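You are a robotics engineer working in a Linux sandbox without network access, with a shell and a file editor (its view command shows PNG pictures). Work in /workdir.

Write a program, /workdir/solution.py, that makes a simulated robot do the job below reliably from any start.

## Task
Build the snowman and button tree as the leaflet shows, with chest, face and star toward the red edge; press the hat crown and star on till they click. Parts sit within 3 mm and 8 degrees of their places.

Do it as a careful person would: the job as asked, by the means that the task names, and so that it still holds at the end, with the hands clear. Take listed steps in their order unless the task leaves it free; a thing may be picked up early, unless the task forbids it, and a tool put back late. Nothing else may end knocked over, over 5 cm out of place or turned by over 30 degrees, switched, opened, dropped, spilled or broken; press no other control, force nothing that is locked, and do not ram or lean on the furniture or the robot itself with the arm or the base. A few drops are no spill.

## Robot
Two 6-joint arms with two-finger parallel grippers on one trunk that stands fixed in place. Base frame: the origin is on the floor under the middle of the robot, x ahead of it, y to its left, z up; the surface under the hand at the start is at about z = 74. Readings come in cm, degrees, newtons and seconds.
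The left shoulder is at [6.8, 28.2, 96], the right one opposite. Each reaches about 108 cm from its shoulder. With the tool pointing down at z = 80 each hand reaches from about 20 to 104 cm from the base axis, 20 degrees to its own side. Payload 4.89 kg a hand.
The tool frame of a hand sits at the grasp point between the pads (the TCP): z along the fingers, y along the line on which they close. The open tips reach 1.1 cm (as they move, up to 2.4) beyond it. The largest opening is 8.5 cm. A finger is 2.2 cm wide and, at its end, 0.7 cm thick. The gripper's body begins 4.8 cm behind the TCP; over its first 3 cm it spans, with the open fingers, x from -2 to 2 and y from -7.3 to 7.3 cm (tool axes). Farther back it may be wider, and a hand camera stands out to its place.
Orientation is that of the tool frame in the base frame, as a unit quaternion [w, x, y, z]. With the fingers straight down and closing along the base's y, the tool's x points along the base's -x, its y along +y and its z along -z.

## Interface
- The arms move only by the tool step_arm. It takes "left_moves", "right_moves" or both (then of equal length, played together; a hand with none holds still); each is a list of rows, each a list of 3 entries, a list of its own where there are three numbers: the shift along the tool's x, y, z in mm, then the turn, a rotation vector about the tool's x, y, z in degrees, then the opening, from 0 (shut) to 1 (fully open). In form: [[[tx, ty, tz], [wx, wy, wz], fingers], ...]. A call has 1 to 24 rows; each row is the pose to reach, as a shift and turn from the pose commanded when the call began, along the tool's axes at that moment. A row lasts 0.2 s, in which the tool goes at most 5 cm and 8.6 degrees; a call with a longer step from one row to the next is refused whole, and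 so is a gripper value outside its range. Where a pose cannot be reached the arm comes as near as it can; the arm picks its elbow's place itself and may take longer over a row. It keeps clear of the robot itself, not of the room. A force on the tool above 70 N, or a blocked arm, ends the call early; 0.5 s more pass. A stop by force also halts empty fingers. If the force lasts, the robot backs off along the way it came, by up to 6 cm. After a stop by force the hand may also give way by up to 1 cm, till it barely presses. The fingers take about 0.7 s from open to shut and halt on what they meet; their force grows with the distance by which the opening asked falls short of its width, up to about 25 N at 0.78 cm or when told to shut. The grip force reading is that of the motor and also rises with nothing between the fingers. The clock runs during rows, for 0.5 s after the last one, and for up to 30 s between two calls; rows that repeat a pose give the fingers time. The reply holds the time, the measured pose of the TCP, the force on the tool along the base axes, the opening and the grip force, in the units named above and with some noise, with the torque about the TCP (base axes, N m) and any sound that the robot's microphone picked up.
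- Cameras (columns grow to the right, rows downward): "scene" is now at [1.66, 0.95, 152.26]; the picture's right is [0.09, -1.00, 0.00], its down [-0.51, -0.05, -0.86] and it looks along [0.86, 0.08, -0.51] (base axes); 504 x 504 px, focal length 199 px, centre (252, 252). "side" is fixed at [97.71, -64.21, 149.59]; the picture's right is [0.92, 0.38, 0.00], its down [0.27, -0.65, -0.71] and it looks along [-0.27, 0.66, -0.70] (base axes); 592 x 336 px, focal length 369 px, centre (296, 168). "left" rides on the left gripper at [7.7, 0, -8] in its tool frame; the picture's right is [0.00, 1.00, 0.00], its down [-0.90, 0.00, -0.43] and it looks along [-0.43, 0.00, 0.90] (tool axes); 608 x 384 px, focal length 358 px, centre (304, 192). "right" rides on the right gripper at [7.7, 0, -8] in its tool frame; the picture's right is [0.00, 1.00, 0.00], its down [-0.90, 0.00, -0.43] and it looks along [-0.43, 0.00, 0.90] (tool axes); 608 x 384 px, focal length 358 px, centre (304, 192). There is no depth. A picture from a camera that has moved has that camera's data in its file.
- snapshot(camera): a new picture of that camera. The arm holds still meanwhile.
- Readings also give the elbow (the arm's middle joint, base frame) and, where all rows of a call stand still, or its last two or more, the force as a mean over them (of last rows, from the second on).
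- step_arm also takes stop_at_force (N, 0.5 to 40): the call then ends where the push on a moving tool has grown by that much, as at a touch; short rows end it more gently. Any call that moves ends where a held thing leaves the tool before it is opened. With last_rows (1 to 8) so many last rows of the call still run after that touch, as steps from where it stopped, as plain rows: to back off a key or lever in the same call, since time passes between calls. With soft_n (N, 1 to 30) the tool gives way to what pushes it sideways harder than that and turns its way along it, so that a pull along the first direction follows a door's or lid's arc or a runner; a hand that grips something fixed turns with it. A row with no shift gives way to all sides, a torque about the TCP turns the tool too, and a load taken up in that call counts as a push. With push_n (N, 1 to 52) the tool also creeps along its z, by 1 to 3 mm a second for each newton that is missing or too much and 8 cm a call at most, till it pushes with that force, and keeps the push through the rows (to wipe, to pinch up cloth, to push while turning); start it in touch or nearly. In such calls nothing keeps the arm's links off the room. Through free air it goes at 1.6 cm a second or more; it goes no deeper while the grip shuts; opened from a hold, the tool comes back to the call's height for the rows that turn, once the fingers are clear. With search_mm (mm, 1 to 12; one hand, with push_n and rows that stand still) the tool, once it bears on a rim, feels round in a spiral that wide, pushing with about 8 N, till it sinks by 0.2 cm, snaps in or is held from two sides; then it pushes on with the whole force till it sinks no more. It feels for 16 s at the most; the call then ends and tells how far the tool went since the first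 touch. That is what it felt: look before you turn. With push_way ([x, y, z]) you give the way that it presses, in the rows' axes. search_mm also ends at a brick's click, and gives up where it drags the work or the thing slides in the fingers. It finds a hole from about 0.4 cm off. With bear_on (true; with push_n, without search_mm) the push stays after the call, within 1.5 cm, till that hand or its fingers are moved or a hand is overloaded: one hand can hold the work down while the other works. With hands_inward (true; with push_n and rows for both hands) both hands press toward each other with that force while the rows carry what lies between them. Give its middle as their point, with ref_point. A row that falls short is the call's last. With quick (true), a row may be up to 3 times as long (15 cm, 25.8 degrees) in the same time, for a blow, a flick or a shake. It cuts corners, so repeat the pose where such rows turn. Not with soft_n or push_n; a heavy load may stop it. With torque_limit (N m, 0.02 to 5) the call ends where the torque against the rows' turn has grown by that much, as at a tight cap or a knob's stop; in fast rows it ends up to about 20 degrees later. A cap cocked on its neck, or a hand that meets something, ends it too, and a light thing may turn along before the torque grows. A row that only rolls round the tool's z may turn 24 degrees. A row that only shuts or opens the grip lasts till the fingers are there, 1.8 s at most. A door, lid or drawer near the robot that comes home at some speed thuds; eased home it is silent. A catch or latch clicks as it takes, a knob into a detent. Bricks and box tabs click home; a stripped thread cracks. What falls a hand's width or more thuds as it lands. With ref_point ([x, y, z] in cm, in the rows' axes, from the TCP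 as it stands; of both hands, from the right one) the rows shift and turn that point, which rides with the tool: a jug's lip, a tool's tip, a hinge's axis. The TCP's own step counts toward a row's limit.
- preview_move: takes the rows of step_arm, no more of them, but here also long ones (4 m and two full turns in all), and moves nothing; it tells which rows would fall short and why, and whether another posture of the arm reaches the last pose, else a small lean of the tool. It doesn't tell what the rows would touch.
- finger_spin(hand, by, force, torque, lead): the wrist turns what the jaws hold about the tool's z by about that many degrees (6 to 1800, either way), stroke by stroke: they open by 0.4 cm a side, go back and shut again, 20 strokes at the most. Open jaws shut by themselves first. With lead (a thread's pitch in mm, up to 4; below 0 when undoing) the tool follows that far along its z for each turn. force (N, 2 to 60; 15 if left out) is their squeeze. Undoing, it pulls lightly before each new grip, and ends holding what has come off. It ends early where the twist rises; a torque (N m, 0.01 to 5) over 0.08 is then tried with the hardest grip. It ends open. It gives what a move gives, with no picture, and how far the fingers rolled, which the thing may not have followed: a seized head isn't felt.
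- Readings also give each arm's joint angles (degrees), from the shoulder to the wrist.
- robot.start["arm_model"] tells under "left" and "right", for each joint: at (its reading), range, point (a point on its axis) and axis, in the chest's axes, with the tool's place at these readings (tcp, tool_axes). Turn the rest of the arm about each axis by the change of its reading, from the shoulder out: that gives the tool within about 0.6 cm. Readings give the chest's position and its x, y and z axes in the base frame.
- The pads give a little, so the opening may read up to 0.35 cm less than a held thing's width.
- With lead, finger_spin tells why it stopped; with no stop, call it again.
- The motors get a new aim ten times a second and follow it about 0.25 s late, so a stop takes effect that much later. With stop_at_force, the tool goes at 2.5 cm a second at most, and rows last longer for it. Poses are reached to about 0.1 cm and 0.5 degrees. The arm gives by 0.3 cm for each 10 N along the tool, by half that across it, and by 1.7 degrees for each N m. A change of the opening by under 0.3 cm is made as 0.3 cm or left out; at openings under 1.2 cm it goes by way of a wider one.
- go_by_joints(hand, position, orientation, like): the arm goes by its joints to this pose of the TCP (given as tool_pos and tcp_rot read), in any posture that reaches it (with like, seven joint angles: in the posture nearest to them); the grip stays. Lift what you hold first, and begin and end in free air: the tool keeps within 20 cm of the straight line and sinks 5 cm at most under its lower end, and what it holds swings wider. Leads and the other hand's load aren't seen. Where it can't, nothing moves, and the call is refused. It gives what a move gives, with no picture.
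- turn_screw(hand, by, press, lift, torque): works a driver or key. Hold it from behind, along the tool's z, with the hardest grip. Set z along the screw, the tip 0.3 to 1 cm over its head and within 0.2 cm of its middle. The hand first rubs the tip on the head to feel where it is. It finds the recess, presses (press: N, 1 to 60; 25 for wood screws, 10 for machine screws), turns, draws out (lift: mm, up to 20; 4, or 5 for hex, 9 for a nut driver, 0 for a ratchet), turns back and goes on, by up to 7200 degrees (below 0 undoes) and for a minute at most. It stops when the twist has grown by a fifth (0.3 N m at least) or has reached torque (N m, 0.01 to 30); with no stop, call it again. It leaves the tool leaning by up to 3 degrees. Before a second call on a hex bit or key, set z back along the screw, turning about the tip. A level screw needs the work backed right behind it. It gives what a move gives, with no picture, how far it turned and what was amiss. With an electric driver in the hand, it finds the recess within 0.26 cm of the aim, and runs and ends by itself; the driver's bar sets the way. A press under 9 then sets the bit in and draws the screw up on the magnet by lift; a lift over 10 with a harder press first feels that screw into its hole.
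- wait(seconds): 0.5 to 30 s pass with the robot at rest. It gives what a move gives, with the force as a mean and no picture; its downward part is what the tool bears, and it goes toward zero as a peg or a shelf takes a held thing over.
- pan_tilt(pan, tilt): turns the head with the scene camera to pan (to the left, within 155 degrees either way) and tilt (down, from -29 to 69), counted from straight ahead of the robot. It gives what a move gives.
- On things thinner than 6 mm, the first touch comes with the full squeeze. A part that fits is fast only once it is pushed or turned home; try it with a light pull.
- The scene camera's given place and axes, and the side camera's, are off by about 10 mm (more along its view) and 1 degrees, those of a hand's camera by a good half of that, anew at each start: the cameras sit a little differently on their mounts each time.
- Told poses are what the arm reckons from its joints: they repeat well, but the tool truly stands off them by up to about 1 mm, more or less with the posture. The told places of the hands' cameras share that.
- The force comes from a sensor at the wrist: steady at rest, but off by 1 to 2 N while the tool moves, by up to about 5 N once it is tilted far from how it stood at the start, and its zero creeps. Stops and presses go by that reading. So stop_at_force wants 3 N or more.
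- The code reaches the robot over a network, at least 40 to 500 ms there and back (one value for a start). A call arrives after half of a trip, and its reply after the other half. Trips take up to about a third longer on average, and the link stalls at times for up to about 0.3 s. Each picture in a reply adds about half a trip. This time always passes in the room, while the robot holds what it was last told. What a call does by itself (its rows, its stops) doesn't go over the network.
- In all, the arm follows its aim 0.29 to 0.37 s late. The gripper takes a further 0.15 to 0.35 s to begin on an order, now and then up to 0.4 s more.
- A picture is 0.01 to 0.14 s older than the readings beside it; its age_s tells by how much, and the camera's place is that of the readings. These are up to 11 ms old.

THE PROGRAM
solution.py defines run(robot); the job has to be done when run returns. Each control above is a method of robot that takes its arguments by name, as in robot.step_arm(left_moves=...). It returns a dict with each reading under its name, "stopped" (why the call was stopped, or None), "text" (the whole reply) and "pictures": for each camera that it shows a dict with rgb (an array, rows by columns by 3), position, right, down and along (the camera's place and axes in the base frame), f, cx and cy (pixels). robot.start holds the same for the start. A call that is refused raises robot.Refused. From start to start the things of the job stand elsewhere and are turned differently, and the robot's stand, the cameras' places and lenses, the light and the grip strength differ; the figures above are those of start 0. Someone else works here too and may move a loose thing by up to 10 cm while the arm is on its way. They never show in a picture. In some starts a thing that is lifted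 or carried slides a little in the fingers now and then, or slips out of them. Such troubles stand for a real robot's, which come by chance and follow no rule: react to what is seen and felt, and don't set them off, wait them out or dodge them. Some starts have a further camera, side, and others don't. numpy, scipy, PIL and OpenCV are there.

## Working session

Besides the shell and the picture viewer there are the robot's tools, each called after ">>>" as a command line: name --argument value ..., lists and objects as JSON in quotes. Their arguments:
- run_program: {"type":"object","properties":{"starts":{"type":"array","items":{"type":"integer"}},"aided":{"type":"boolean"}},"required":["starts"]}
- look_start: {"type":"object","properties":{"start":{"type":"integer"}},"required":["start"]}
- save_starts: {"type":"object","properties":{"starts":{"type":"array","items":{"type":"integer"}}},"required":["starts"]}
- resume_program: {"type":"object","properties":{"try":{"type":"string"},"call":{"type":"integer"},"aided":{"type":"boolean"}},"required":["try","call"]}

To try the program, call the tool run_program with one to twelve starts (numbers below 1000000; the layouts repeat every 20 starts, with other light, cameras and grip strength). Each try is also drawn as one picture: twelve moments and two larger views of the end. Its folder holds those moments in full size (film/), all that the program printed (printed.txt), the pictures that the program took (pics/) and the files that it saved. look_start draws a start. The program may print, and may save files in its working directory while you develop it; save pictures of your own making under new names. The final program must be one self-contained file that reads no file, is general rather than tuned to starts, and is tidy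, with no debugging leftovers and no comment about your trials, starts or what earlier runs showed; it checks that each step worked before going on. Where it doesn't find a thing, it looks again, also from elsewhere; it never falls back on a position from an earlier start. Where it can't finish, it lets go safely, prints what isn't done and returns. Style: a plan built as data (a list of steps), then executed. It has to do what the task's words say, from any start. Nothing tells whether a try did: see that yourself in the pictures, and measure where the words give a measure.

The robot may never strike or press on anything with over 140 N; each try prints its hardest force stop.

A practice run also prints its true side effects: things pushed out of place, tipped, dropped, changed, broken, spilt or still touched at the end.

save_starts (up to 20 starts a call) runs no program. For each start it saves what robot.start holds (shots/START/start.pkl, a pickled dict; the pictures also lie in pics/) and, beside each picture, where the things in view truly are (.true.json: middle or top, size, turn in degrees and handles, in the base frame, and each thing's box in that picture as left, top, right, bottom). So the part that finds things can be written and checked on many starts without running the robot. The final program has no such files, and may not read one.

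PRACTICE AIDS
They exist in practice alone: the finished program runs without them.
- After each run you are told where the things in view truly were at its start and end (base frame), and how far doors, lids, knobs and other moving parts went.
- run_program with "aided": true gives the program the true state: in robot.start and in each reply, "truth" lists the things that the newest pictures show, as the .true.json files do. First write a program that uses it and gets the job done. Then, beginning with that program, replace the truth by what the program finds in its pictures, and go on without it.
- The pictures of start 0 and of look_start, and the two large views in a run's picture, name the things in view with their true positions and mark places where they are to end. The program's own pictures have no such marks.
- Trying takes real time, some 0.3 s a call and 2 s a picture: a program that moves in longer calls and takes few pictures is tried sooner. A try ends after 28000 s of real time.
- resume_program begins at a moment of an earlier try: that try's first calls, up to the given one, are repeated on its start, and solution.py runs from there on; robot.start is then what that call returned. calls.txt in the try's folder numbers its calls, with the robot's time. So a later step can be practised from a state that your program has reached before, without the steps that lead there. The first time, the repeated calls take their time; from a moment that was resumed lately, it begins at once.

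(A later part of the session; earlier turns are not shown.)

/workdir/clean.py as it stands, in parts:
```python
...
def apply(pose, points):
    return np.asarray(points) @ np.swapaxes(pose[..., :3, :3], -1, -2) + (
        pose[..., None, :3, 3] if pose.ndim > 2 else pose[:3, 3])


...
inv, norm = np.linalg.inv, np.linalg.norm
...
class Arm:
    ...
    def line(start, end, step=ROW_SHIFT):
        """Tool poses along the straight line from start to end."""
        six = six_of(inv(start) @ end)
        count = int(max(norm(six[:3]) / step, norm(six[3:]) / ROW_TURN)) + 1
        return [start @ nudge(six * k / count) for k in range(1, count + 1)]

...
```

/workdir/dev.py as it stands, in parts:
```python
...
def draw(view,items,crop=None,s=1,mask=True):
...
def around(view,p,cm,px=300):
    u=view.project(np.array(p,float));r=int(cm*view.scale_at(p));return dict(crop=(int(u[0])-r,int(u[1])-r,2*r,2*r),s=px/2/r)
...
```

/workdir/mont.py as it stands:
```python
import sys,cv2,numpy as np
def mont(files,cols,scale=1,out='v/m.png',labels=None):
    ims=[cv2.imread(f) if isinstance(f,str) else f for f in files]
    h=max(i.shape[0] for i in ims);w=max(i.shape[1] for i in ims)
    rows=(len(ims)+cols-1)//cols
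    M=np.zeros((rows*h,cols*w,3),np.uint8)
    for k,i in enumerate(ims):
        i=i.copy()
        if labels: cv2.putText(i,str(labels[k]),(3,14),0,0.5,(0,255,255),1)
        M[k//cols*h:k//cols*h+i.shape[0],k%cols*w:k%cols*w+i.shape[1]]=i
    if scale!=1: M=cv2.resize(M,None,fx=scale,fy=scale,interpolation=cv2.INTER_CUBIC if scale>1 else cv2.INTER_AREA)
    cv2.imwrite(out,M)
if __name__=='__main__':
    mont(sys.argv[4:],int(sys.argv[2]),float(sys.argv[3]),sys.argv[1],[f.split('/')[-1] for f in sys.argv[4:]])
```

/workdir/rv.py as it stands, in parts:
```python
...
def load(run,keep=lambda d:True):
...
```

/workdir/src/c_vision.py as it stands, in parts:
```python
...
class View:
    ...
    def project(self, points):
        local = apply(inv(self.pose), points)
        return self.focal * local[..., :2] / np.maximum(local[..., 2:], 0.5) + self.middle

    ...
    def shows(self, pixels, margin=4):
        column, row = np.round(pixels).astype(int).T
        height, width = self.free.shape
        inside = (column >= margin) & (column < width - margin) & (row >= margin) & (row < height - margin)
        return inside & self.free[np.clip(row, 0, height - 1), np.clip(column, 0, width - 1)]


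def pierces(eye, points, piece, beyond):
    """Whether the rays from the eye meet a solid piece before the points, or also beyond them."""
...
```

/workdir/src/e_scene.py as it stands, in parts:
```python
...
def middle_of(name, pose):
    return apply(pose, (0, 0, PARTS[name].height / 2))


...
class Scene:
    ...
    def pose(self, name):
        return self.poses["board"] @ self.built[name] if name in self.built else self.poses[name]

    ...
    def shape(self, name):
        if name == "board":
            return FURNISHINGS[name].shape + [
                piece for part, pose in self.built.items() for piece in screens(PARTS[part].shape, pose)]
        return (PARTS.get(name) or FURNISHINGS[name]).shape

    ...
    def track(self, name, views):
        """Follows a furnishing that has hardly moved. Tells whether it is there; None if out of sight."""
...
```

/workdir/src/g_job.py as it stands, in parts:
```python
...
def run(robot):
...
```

View /workdir/v/a.png

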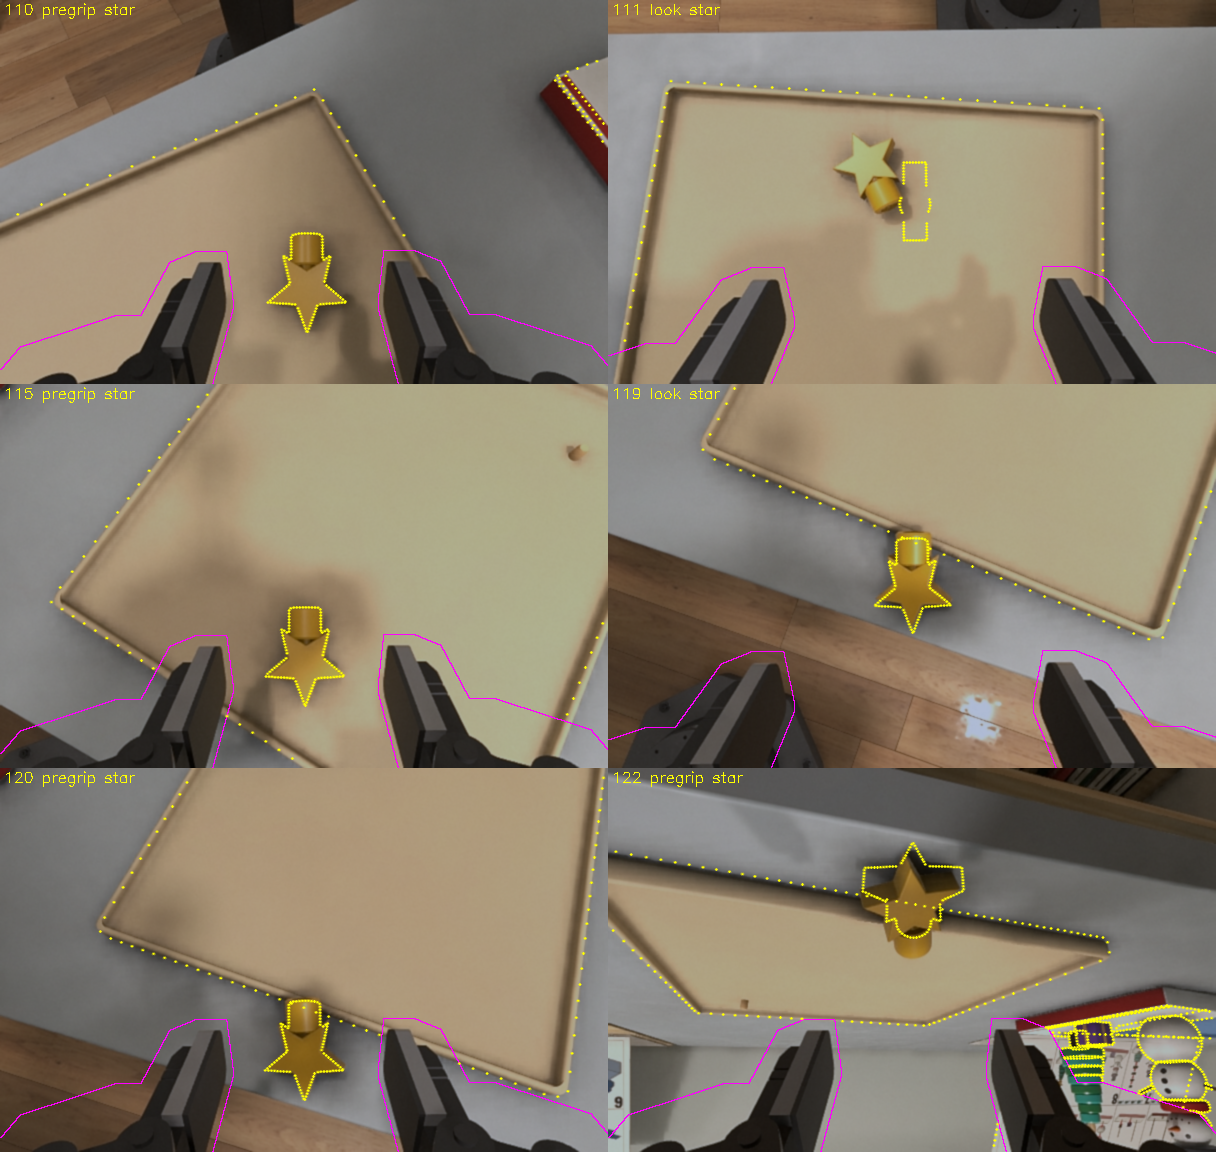

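```bash
cd /workdir && ls x_*.py; cat x_drop*.py | head -60; for r in runs/029_* ; do echo $r; cut -c1-110 $r/printed.txt | head -40; done; grep -n "def draw\|def around\|def mont" -A3 dev.py
```

```text
x_board.py
x_drag.py
x_drop.py
x_pinch.py
x_prev.py
x_star.py

_rng=np.random.default_rng(5)
def run(robot):
    b=Builder(robot);b.get_ready();done=set();rng=np.random.default_rng(int(abs(b.scene.poses['board'][0,3])*10))
    go=b.go_along
    def go_along(path):
        if b.held and b.held not in done and len(path)>8:
            done.add(b.held);k=int(rng.uniform(.15,1)*len(path));a=b.arm
            a.follow(path[:k]);print('DROP',b.held,a.pose[:3,3].round(1),'.')
            a.open_to(b.grip.width+.8);a.open_to(0);path=path[k-1:]
        go(path)
    b.go_along=go_along
    for step in list(PLAN):
        print(step.part, DEBUG.t)
        try: b.build(step)
        except Impasse as e:
            print('LOST',step.part,str(e),'.');PLAN.remove(step);b.set_aside()
    b.finish()
runs/029_start1001
DROP trunk [ 54.  -20.5  89.1] . (t 122.7 call 53)
trunk: the trunk slipped out of the fingers; trying again (t 130.7 call 57)
trunk: the trunk stuck 12.3 cm above its place; trying again (t 195.5 call 94)
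trunk: the trunk stuck 12.3 cm above its place; trying again (t 223.3 call 115)
trunk: the trunk stuck 12.2 cm above its place; trying again (t 274.8 call 148)
trunk: the trunk stuck 12.1 cm above its place; trying again (t 302.5 call 169)
trunk: the trunk cannot be placed in this grip; trying again (t 566.3 call 286)
trunk: the trunk cannot be placed in this grip; trying again (t 566.3 call 286)
trunk: the trunk stuck 12.3 cm above its place; trying again (t 622.4 call 319)
trunk: the trunk stuck 12.3 cm above its place; trying again (t 650.1 call 340)
LOST trunk the trunk could not be taken . (t 1092.6 call 520)
DROP gift [55.9 20.1 96.2] . (t 1110.6 call 528)
gift: the gift slipped out of the fingers; trying again (t 1117.9 call 532)
gift: the gift stuck 1.2 cm above its place; trying again (t 1211.0 call 581)
gift: the gift stuck 1.2 cm above its place; trying again (t 1241.3 call 604)
gift: the gift slipped out of the fingers; trying again (t 1268.7 call 618)
gift: the gift stuck 1.3 cm above its place; trying again (t 1387.9 call 677)
gift: the gift stuck 1.2 cm above its place; trying again (t 1418.3 call 700)
gift: the gift stuck 1.2 cm above its place; trying again (t 1486.1 call 738)
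gift: the gift stuck 1.2 cm above its place; trying again (t 1516.5 call 761)
gift: the gift stuck 1.3 cm above its place; trying again (t 1586.9 call 799)
gift: the gift stuck 1.3 cm above its place; trying again (t 1617.4 call 822)
LOST gift the gift is not in its place . (t 1617.4 call 822)
DROP snowball [54.7 24.9 81.8] . (t 1645.3 call 835)
snowball: the snowball slipped out of the fingers; trying again (t 1653.6 call 839)
DROP chest [63.9 11.4 97.1] . (t 1771.1 call 888)
chest: the chest slipped out of the fingers; trying again (t 1777.5 call 892)
chest: the chest stuck 10.0 cm above its place; trying again (t 1862.6 call 937)
chest: the chest stuck 9.9 cm above its place; trying again (t 1889.7 call 958)
DROP scarf [45.1 32.9 93.1] . (t 1947.0 call 987)
scarf: the scarf slipped out of the fingers; trying again (t 1955.4 call 991)
DROP head [53.9  3.6 97.1] . (t 2033.8 call 1030)
head: the head slipped out of the fingers; trying again (t 2039.5 call 1034)
head: the head stuck 6.0 cm above its place; trying again (t 2114.2 call 1078)
head: the head stuck 5.9 cm above its place; trying again (t 2141.5 call 1099)
DROP hat brim [55.  16.4 97. ] . (t 2190.8 call 1127)
hat brim: the hat brim slipped out of the fingers; trying again (t 2197.5 call 1131)
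DROP hat band [65.6 25.1 97.1] . (t 2248.4 call 1159)
hat band: the hat band slipped out of the fingers; trying again (t 2255.0 call 1163)
DROP hat crown [44.9 24.9 85.2] . (t 2307.0 call 1191)
runs/029_start1004
DROP trunk [ 53.5 -22.3  85.2] . (t 130.0 call 54)
trunk: the trunk slipped out of the fingers; trying again (t 137.2 call 58)
DROP gift [54.6 31.9 93.1] . (t 200.1 call 88)
gift: the gift slipped out of the fingers; trying again (t 209.0 call 92)
DROP snowball [54.4 23.7 93.2] . (t 308.4 call 135)
snowball: the snowball slipped out of the fingers; trying again (t 316.3 call 139)
DROP chest [64.1 10.1 95.9] . (t 399.9 call 172)
chest: the chest slipped out of the fingers; trying again (t 407.5 call 176)
DROP scarf [58.7 15.  98.3] . (t 479.8 call 207)
scarf: the scarf slipped out of the fingers; trying again (t 487.3 call 211)
scarf: the scarf stuck 5.3 cm above its place; trying again (t 557.2 call 247)
DROP head [50.4 10.6 96.6] . (t 596.5 call 264)
head: the head slipped out of the fingers; trying again (t 605.1 call 268)
head: the head stuck 6.1 cm above its place; trying again (t 704.9 call 322)
head: the head stuck 6.1 cm above its place; trying again (t 734.8 call 343)
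head: the head stuck 6.0 cm above its place; trying again (t 789.1 call 375)
head: the head stuck 6.0 cm above its place; trying again (t 819.1 call 396)
head: the head stuck 6.1 cm above its place; trying again (t 870.5 call 427)
head: the head stuck 6.1 cm above its place; trying again (t 900.5 call 448)
head: the head stuck 6.1 cm above its place; trying again (t 951.8 call 479)
head: the head stuck 6.1 cm above its place; trying again (t 981.6 call 500)
head: the head stuck 6.1 cm above its place; trying again (t 1034.9 call 531)
LOST head the head is not in its place . (t 1034.9 call 531)
DROP hat brim [55.  15.3 89. ] . (t 1057.2 call 542)
hat brim: the hat brim slipped out of the fingers; trying again (t 1065.2 call 546)
DROP hat band [63.4 30.8 97. ] . (t 1116.6 call 574)
hat band: the hat band slipped out of the fingers; trying again (t 1124.8 call 578)
DROP hat crown [59.7  1.9 97.9] . (t 1210.9 call 618)
hat crown: the hat crown slipped out of the fingers; trying again (t 1217.5 call 622)
hat crown: the fingers shut to 2.0 cm instead of on the hat crown; trying again (t 1291.9 call 655)
hat crown: the fingers shut to 2.0 cm instead of on the hat crown; trying again (t 1321.5 call 666)
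hat crown: the hat crown stuck 4.0 cm above its place; trying again (t 1400.4 call 703)
hat crown: the hat crown stuck 4.0 cm above its place; trying again (t 1430.4 call 724)
hat crown: the fingers shut to 3.2 cm instead of on the hat crown; trying again (t 1983.7 call 974)
hat crown: the fingers shut to 3.2 cm instead of on the hat crown; trying again (t 2012.5 call 985)
LOST hat crown the hat crown could not be taken . (t 2132.8 call 1036)
DROP widest green button [ 52.6 -30.   97. ] . (t 2151.3 call 1044)
widest green button: the widest green button slipped out of the fingers; trying again (t 2160.0 call 1048)
DROP widest teal button [ 51.  -16.6  97.3] . (t 2246.8 call 1087)
widest teal button: the widest teal button slipped out of the fingers; trying again (t 2253.4 call 1091)
runs/029_start1007
DROP trunk [ 59.1 -15.5  89.1] . (t 116.2 call 53)
trunk: the trunk slipped out of the fingers; trying again (t 122.5 call 57)
LOST trunk the trunk could not be taken . (t 1286.8 call 591)
DROP gift [63.4 31.5 94.4] . (t 1301.2 call 598)
gift: the gift slipped out of the fingers; trying again (t 1309.9 call 602)
LOST gift the gift is nowhere to be seen . (t 1469.7 call 668)
DROP snowball [62.3 27.3 97.2] . (t 1489.2 call 676)
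snowball: the snowball slipped out of the fingers; trying again (t 1495.7 call 680)
snowball: the snowball stuck 13.9 cm above its place; trying again (t 1556.3 call 716)
snowball: the snowball stuck 13.7 cm above its place; trying again (t 1582.0 call 737)
snowball: the snowball stuck 14.0 cm above its place; trying again (t 1627.8 call 768)
snowball: the snowball stuck 14.0 cm above its place; trying again (t 1653.4 call 789)
snowball: the snowball stuck 13.8 cm above its place; trying again (t 1698.5 call 820)
snowball: the snowball stuck 13.7 cm above its place; trying again (t 1724.3 call 841)
snowball: the snowball stuck 14.0 cm above its place; trying again (t 1771.6 call 872)
snowball: the snowball stuck 13.8 cm above its place; trying again (t 1797.2 call 893)
snowball: the snowball stuck 13.9 cm above its place; trying again (t 1844.5 call 924)
LOST snowball the snowball is not in its place . (t 1844.5 call 924)
DROP chest [66.  37.4 89.3] . (t 1866.5 call 935)
chest: the chest slipped out of the fingers; trying again (t 1874.7 call 939)
DROP scarf [51.4 39.3 97. ] . (t 1956.5 call 978)
scarf: the scarf slipped out of the fingers; trying again (t 1963.8 call 982)
DROP head [48.5 22.6 93. ] . (t 2038.8 call 1022)
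head: the head slipped out of the fingers; trying again (t 2045.7 call 1026)
DROP hat brim [67.4 14.9 97. ] . (t 2121.4 call 1066)
hat brim: the hat brim slipped out of the fingers; trying again (t 2127.1 call 1070)
DROP hat band [70.7 37.  85.1] . (t 2191.5 call 1110)
hat band: the hat band slipped out of the fingers; trying again (t 2198.9 call 1114)
DROP hat crown [50.6 31.1 96.9] . (t 2278.7 call 1155)
hat crown: the hat crown slipped out of the fingers; trying again (t 2285.6 call 1159)
The hat crown clicked, but the pictures do not confirm how it sits. (t 2358.2 call 1202)
DROP widest green button [ 67.1 -15.4  97.3] . (t 2376.0 call 1210)
widest green button: the widest green button slipped out of the fingers; trying again (t 2382.8 call 1214)
DROP widest teal button [ 50.4 -15.9  92.9] . (t 2437.2 call 1243)
widest teal button: the widest teal button slipped out of the fingers; trying again (t 2444.3 call 1247)
DROP large green button [ 84.7 -14.1  88.8] . (t 2497.6 call 1276)
large green button: the large green button slipped out of the fingers; trying again (t 2504.5 call 1280)
DROP large teal button [ 50.5 -33.1  89. ] . (t 2556.7 call 1308)
large teal button: the large teal button slipped out of the fingers; trying again (t 2564.4 call 1312)
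DROP medium green button [ 68.1 -26.4  96.9] . (t 2631.3 call 1350)
8:def draw(view,items,crop=None,s=1,mask=True):
9-    im=np.clip(view.rgb[...,::-1]*125,0,255).astype(np.uint8)
10-    if mask: im[(cv2.morphologyEx(view.free.astype(np.uint8),cv2.MORPH_GRADIENT,np.ones((2,2),np.uint8))>0)]=(255,0,255)
11-    x,y,w,h=crop or (0,0,608,384)
--
18:def around(view,p,cm,px=300):
19-    u=view.project(np.array(p,float));r=int(cm*view.scale_at(p));return dict(crop=(int(u[0])-r,int(u[1])-r,2*r,2*r),s=px/2/r)
20-def calibrated(f):
21-    L,T=pickle.load(open(f,'rb'));b=T['snow board'];B=shift(*b['centre'][:2],74)@turn(Z,b['yaw']);out=[]
```

```bash
cd /workdir && cat > q9.py <<'E'
from rv import *
import sys
def tiles(run,tags,n):
    L=load(run,lambda d:d['tag'] in tags);out=[]
    for t in tags:
        M=[d for d in L if d['tag']==t];name=t.split(' ',1)[1]
        M=[d for d in M if name in d['poses']]
        for d in [M[int(k)] for k in np.linspace(1,len(M)-1,min(n,len(M)-1))]:
            out.append((draw(d['view'],[],mask=False,**around(d['view'],middle_of(name,d['poses'][name]),4.2,200)),f"{run[-4:]} {d['k']}"))
    return out
T=tiles('029_start1001',['look trunk','look gift'],7)+tiles('029_start1004',['look hat crown','look head'],7)+tiles('029_start1007',['look snowball','look trunk'],7)
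mont([t[0] for t in T],7,1,'v/a.png',[t[1] for t in T])
E
python q9.py; sed -n 1,20p dev.py
```

```text
import glob,pickle,time,sys
exec(''.join(open(f).read() for f in sorted(glob.glob('/workdir/src/*.py'))))
from mont import mont
DEBUG=None;BOARD=FURNISHINGS["board"].shape
np.set_printoptions(precision=2,suppress=True,linewidth=170)
class FR: pass
fr=FR();fr.start=pickle.load(open('/workdir/shots/0/start.pkl','rb'))
def draw(view,items,crop=None,s=1,mask=True):
    im=np.clip(view.rgb[...,::-1]*125,0,255).astype(np.uint8)
    if mask: im[(cv2.morphologyEx(view.free.astype(np.uint8),cv2.MORPH_GRADIENT,np.ones((2,2),np.uint8))>0)]=(255,0,255)
    x,y,w,h=crop or (0,0,608,384)
    im=cv2.warpAffine(im,np.array([[s,0,-x*s+(s-1)/2],[0,s,-y*s+(s-1)/2]],float),(int(w*s),int(h*s)),flags=cv2.INTER_CUBIC)
    for shape,pose in items:
        for c,p,n in outline(view,shape,pose):
            for u in view.project(apply(pose,p)):
                cv2.circle(im,(int(((u[0]-x+.5)*s-.5)*8),int(((u[1]-y+.5)*s-.5)*8)),6,(0,255,255),-1,cv2.LINE_AA,3)
    return im
def around(view,p,cm,px=300):
    u=view.project(np.array(p,float));r=int(cm*view.scale_at(p));return dict(crop=(int(u[0])-r,int(u[1])-r,2*r,2*r),s=px/2/r)
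def calibrated(f):
```

View /workdir/v/a.png

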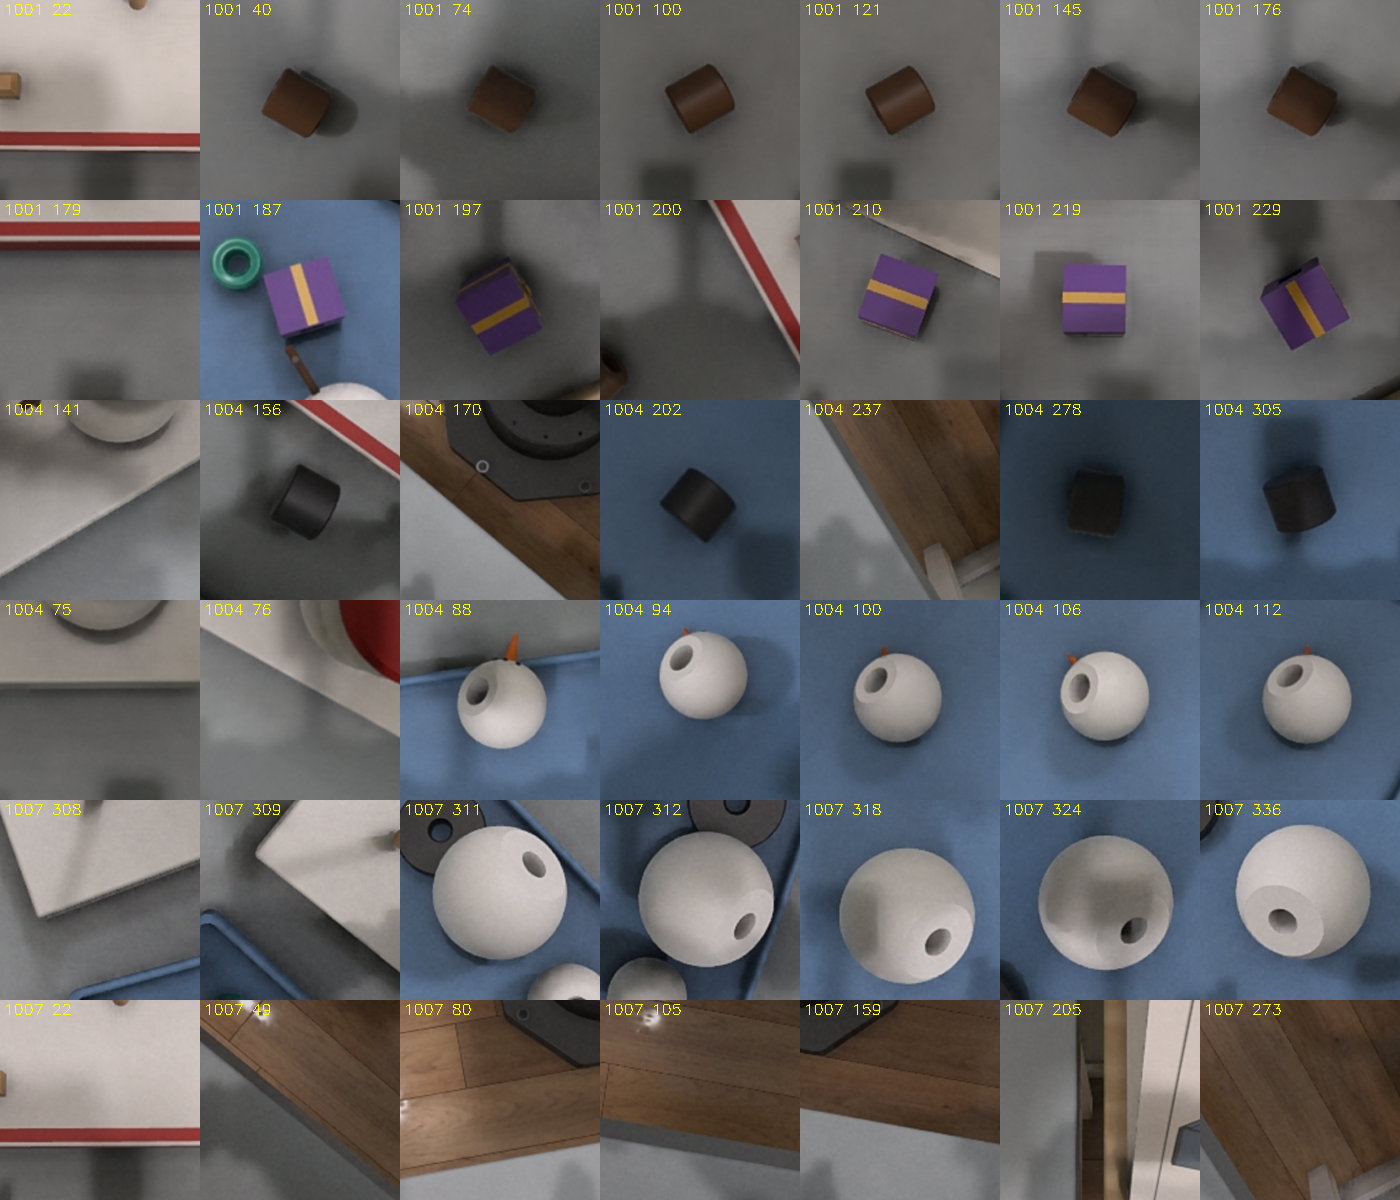

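```bash
cd /workdir && cp -r src src_035 && cat > q10.py <<'E'
from rv import *
ims=[]
for name,R,h in(('head',1.815,3.0),('chest',2.275,3.7)):
    az,el=np.meshgrid(np.arange(-90,90,.5),np.arange(60,-60,-.5));a,e=np.radians(az),np.radians(el)
    n=np.dstack([np.sin(a)*np.cos(e),-np.cos(a)*np.cos(e),np.sin(e)]);P=(n*R+[0,0,h/2]).reshape(-1,3)
    acc=0;W=1e-6
    for run in('035_start1200','035_start1203','035_start1209','035_start1210','035_start1211','035_start1216','035_start1219','035_start1207'):
        for d in load(run,lambda d:d['tag'].startswith('after')):
            if name not in d['built']: continue
            v=d['view'];s=d['scene'];s.track('board',[v]);p=s.pose(name);X=apply(p,P);N=n.reshape(-1,3)@p[:3,:3].T
            r=v.pose[:3,3]-X;c=(r*N).sum(1)/norm(r,axis=1);u=v.project(X).astype(np.float32)
            ok=(c>.35)&v.shows(u)
            for piece in s.shape('board')[5:]:
                if piece.points[:,2].min()>s.built[name][2,3]+h-.05: ok&=~pierces(apply(inv(s.poses['board']),v.pose[:3,3]),apply(inv(s.poses['board']),X),piece,False)
            w=(ok*c**2).reshape(az.shape)[...,None];acc=acc+w*cv2.remap(v.rgb,u.reshape(*az.shape,2),None,1);W=W+w
    im=np.clip(acc/W*125,0,255).astype(np.uint8)[...,::-1].copy();im=cv2.resize(im,None,fx=1.5,fy=1.5)
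    for k in range(0,540,30): cv2.line(im,(k,0),(k,8),(0,0,255),1)
    for k in range(0,360,30): cv2.line(im,(0,k),(8,k),(0,0,255),1)
    ims.append(im)
cv2.imwrite('v/a.png',np.hstack(ims))
E
python q10.py
```

```text
(no output)
```

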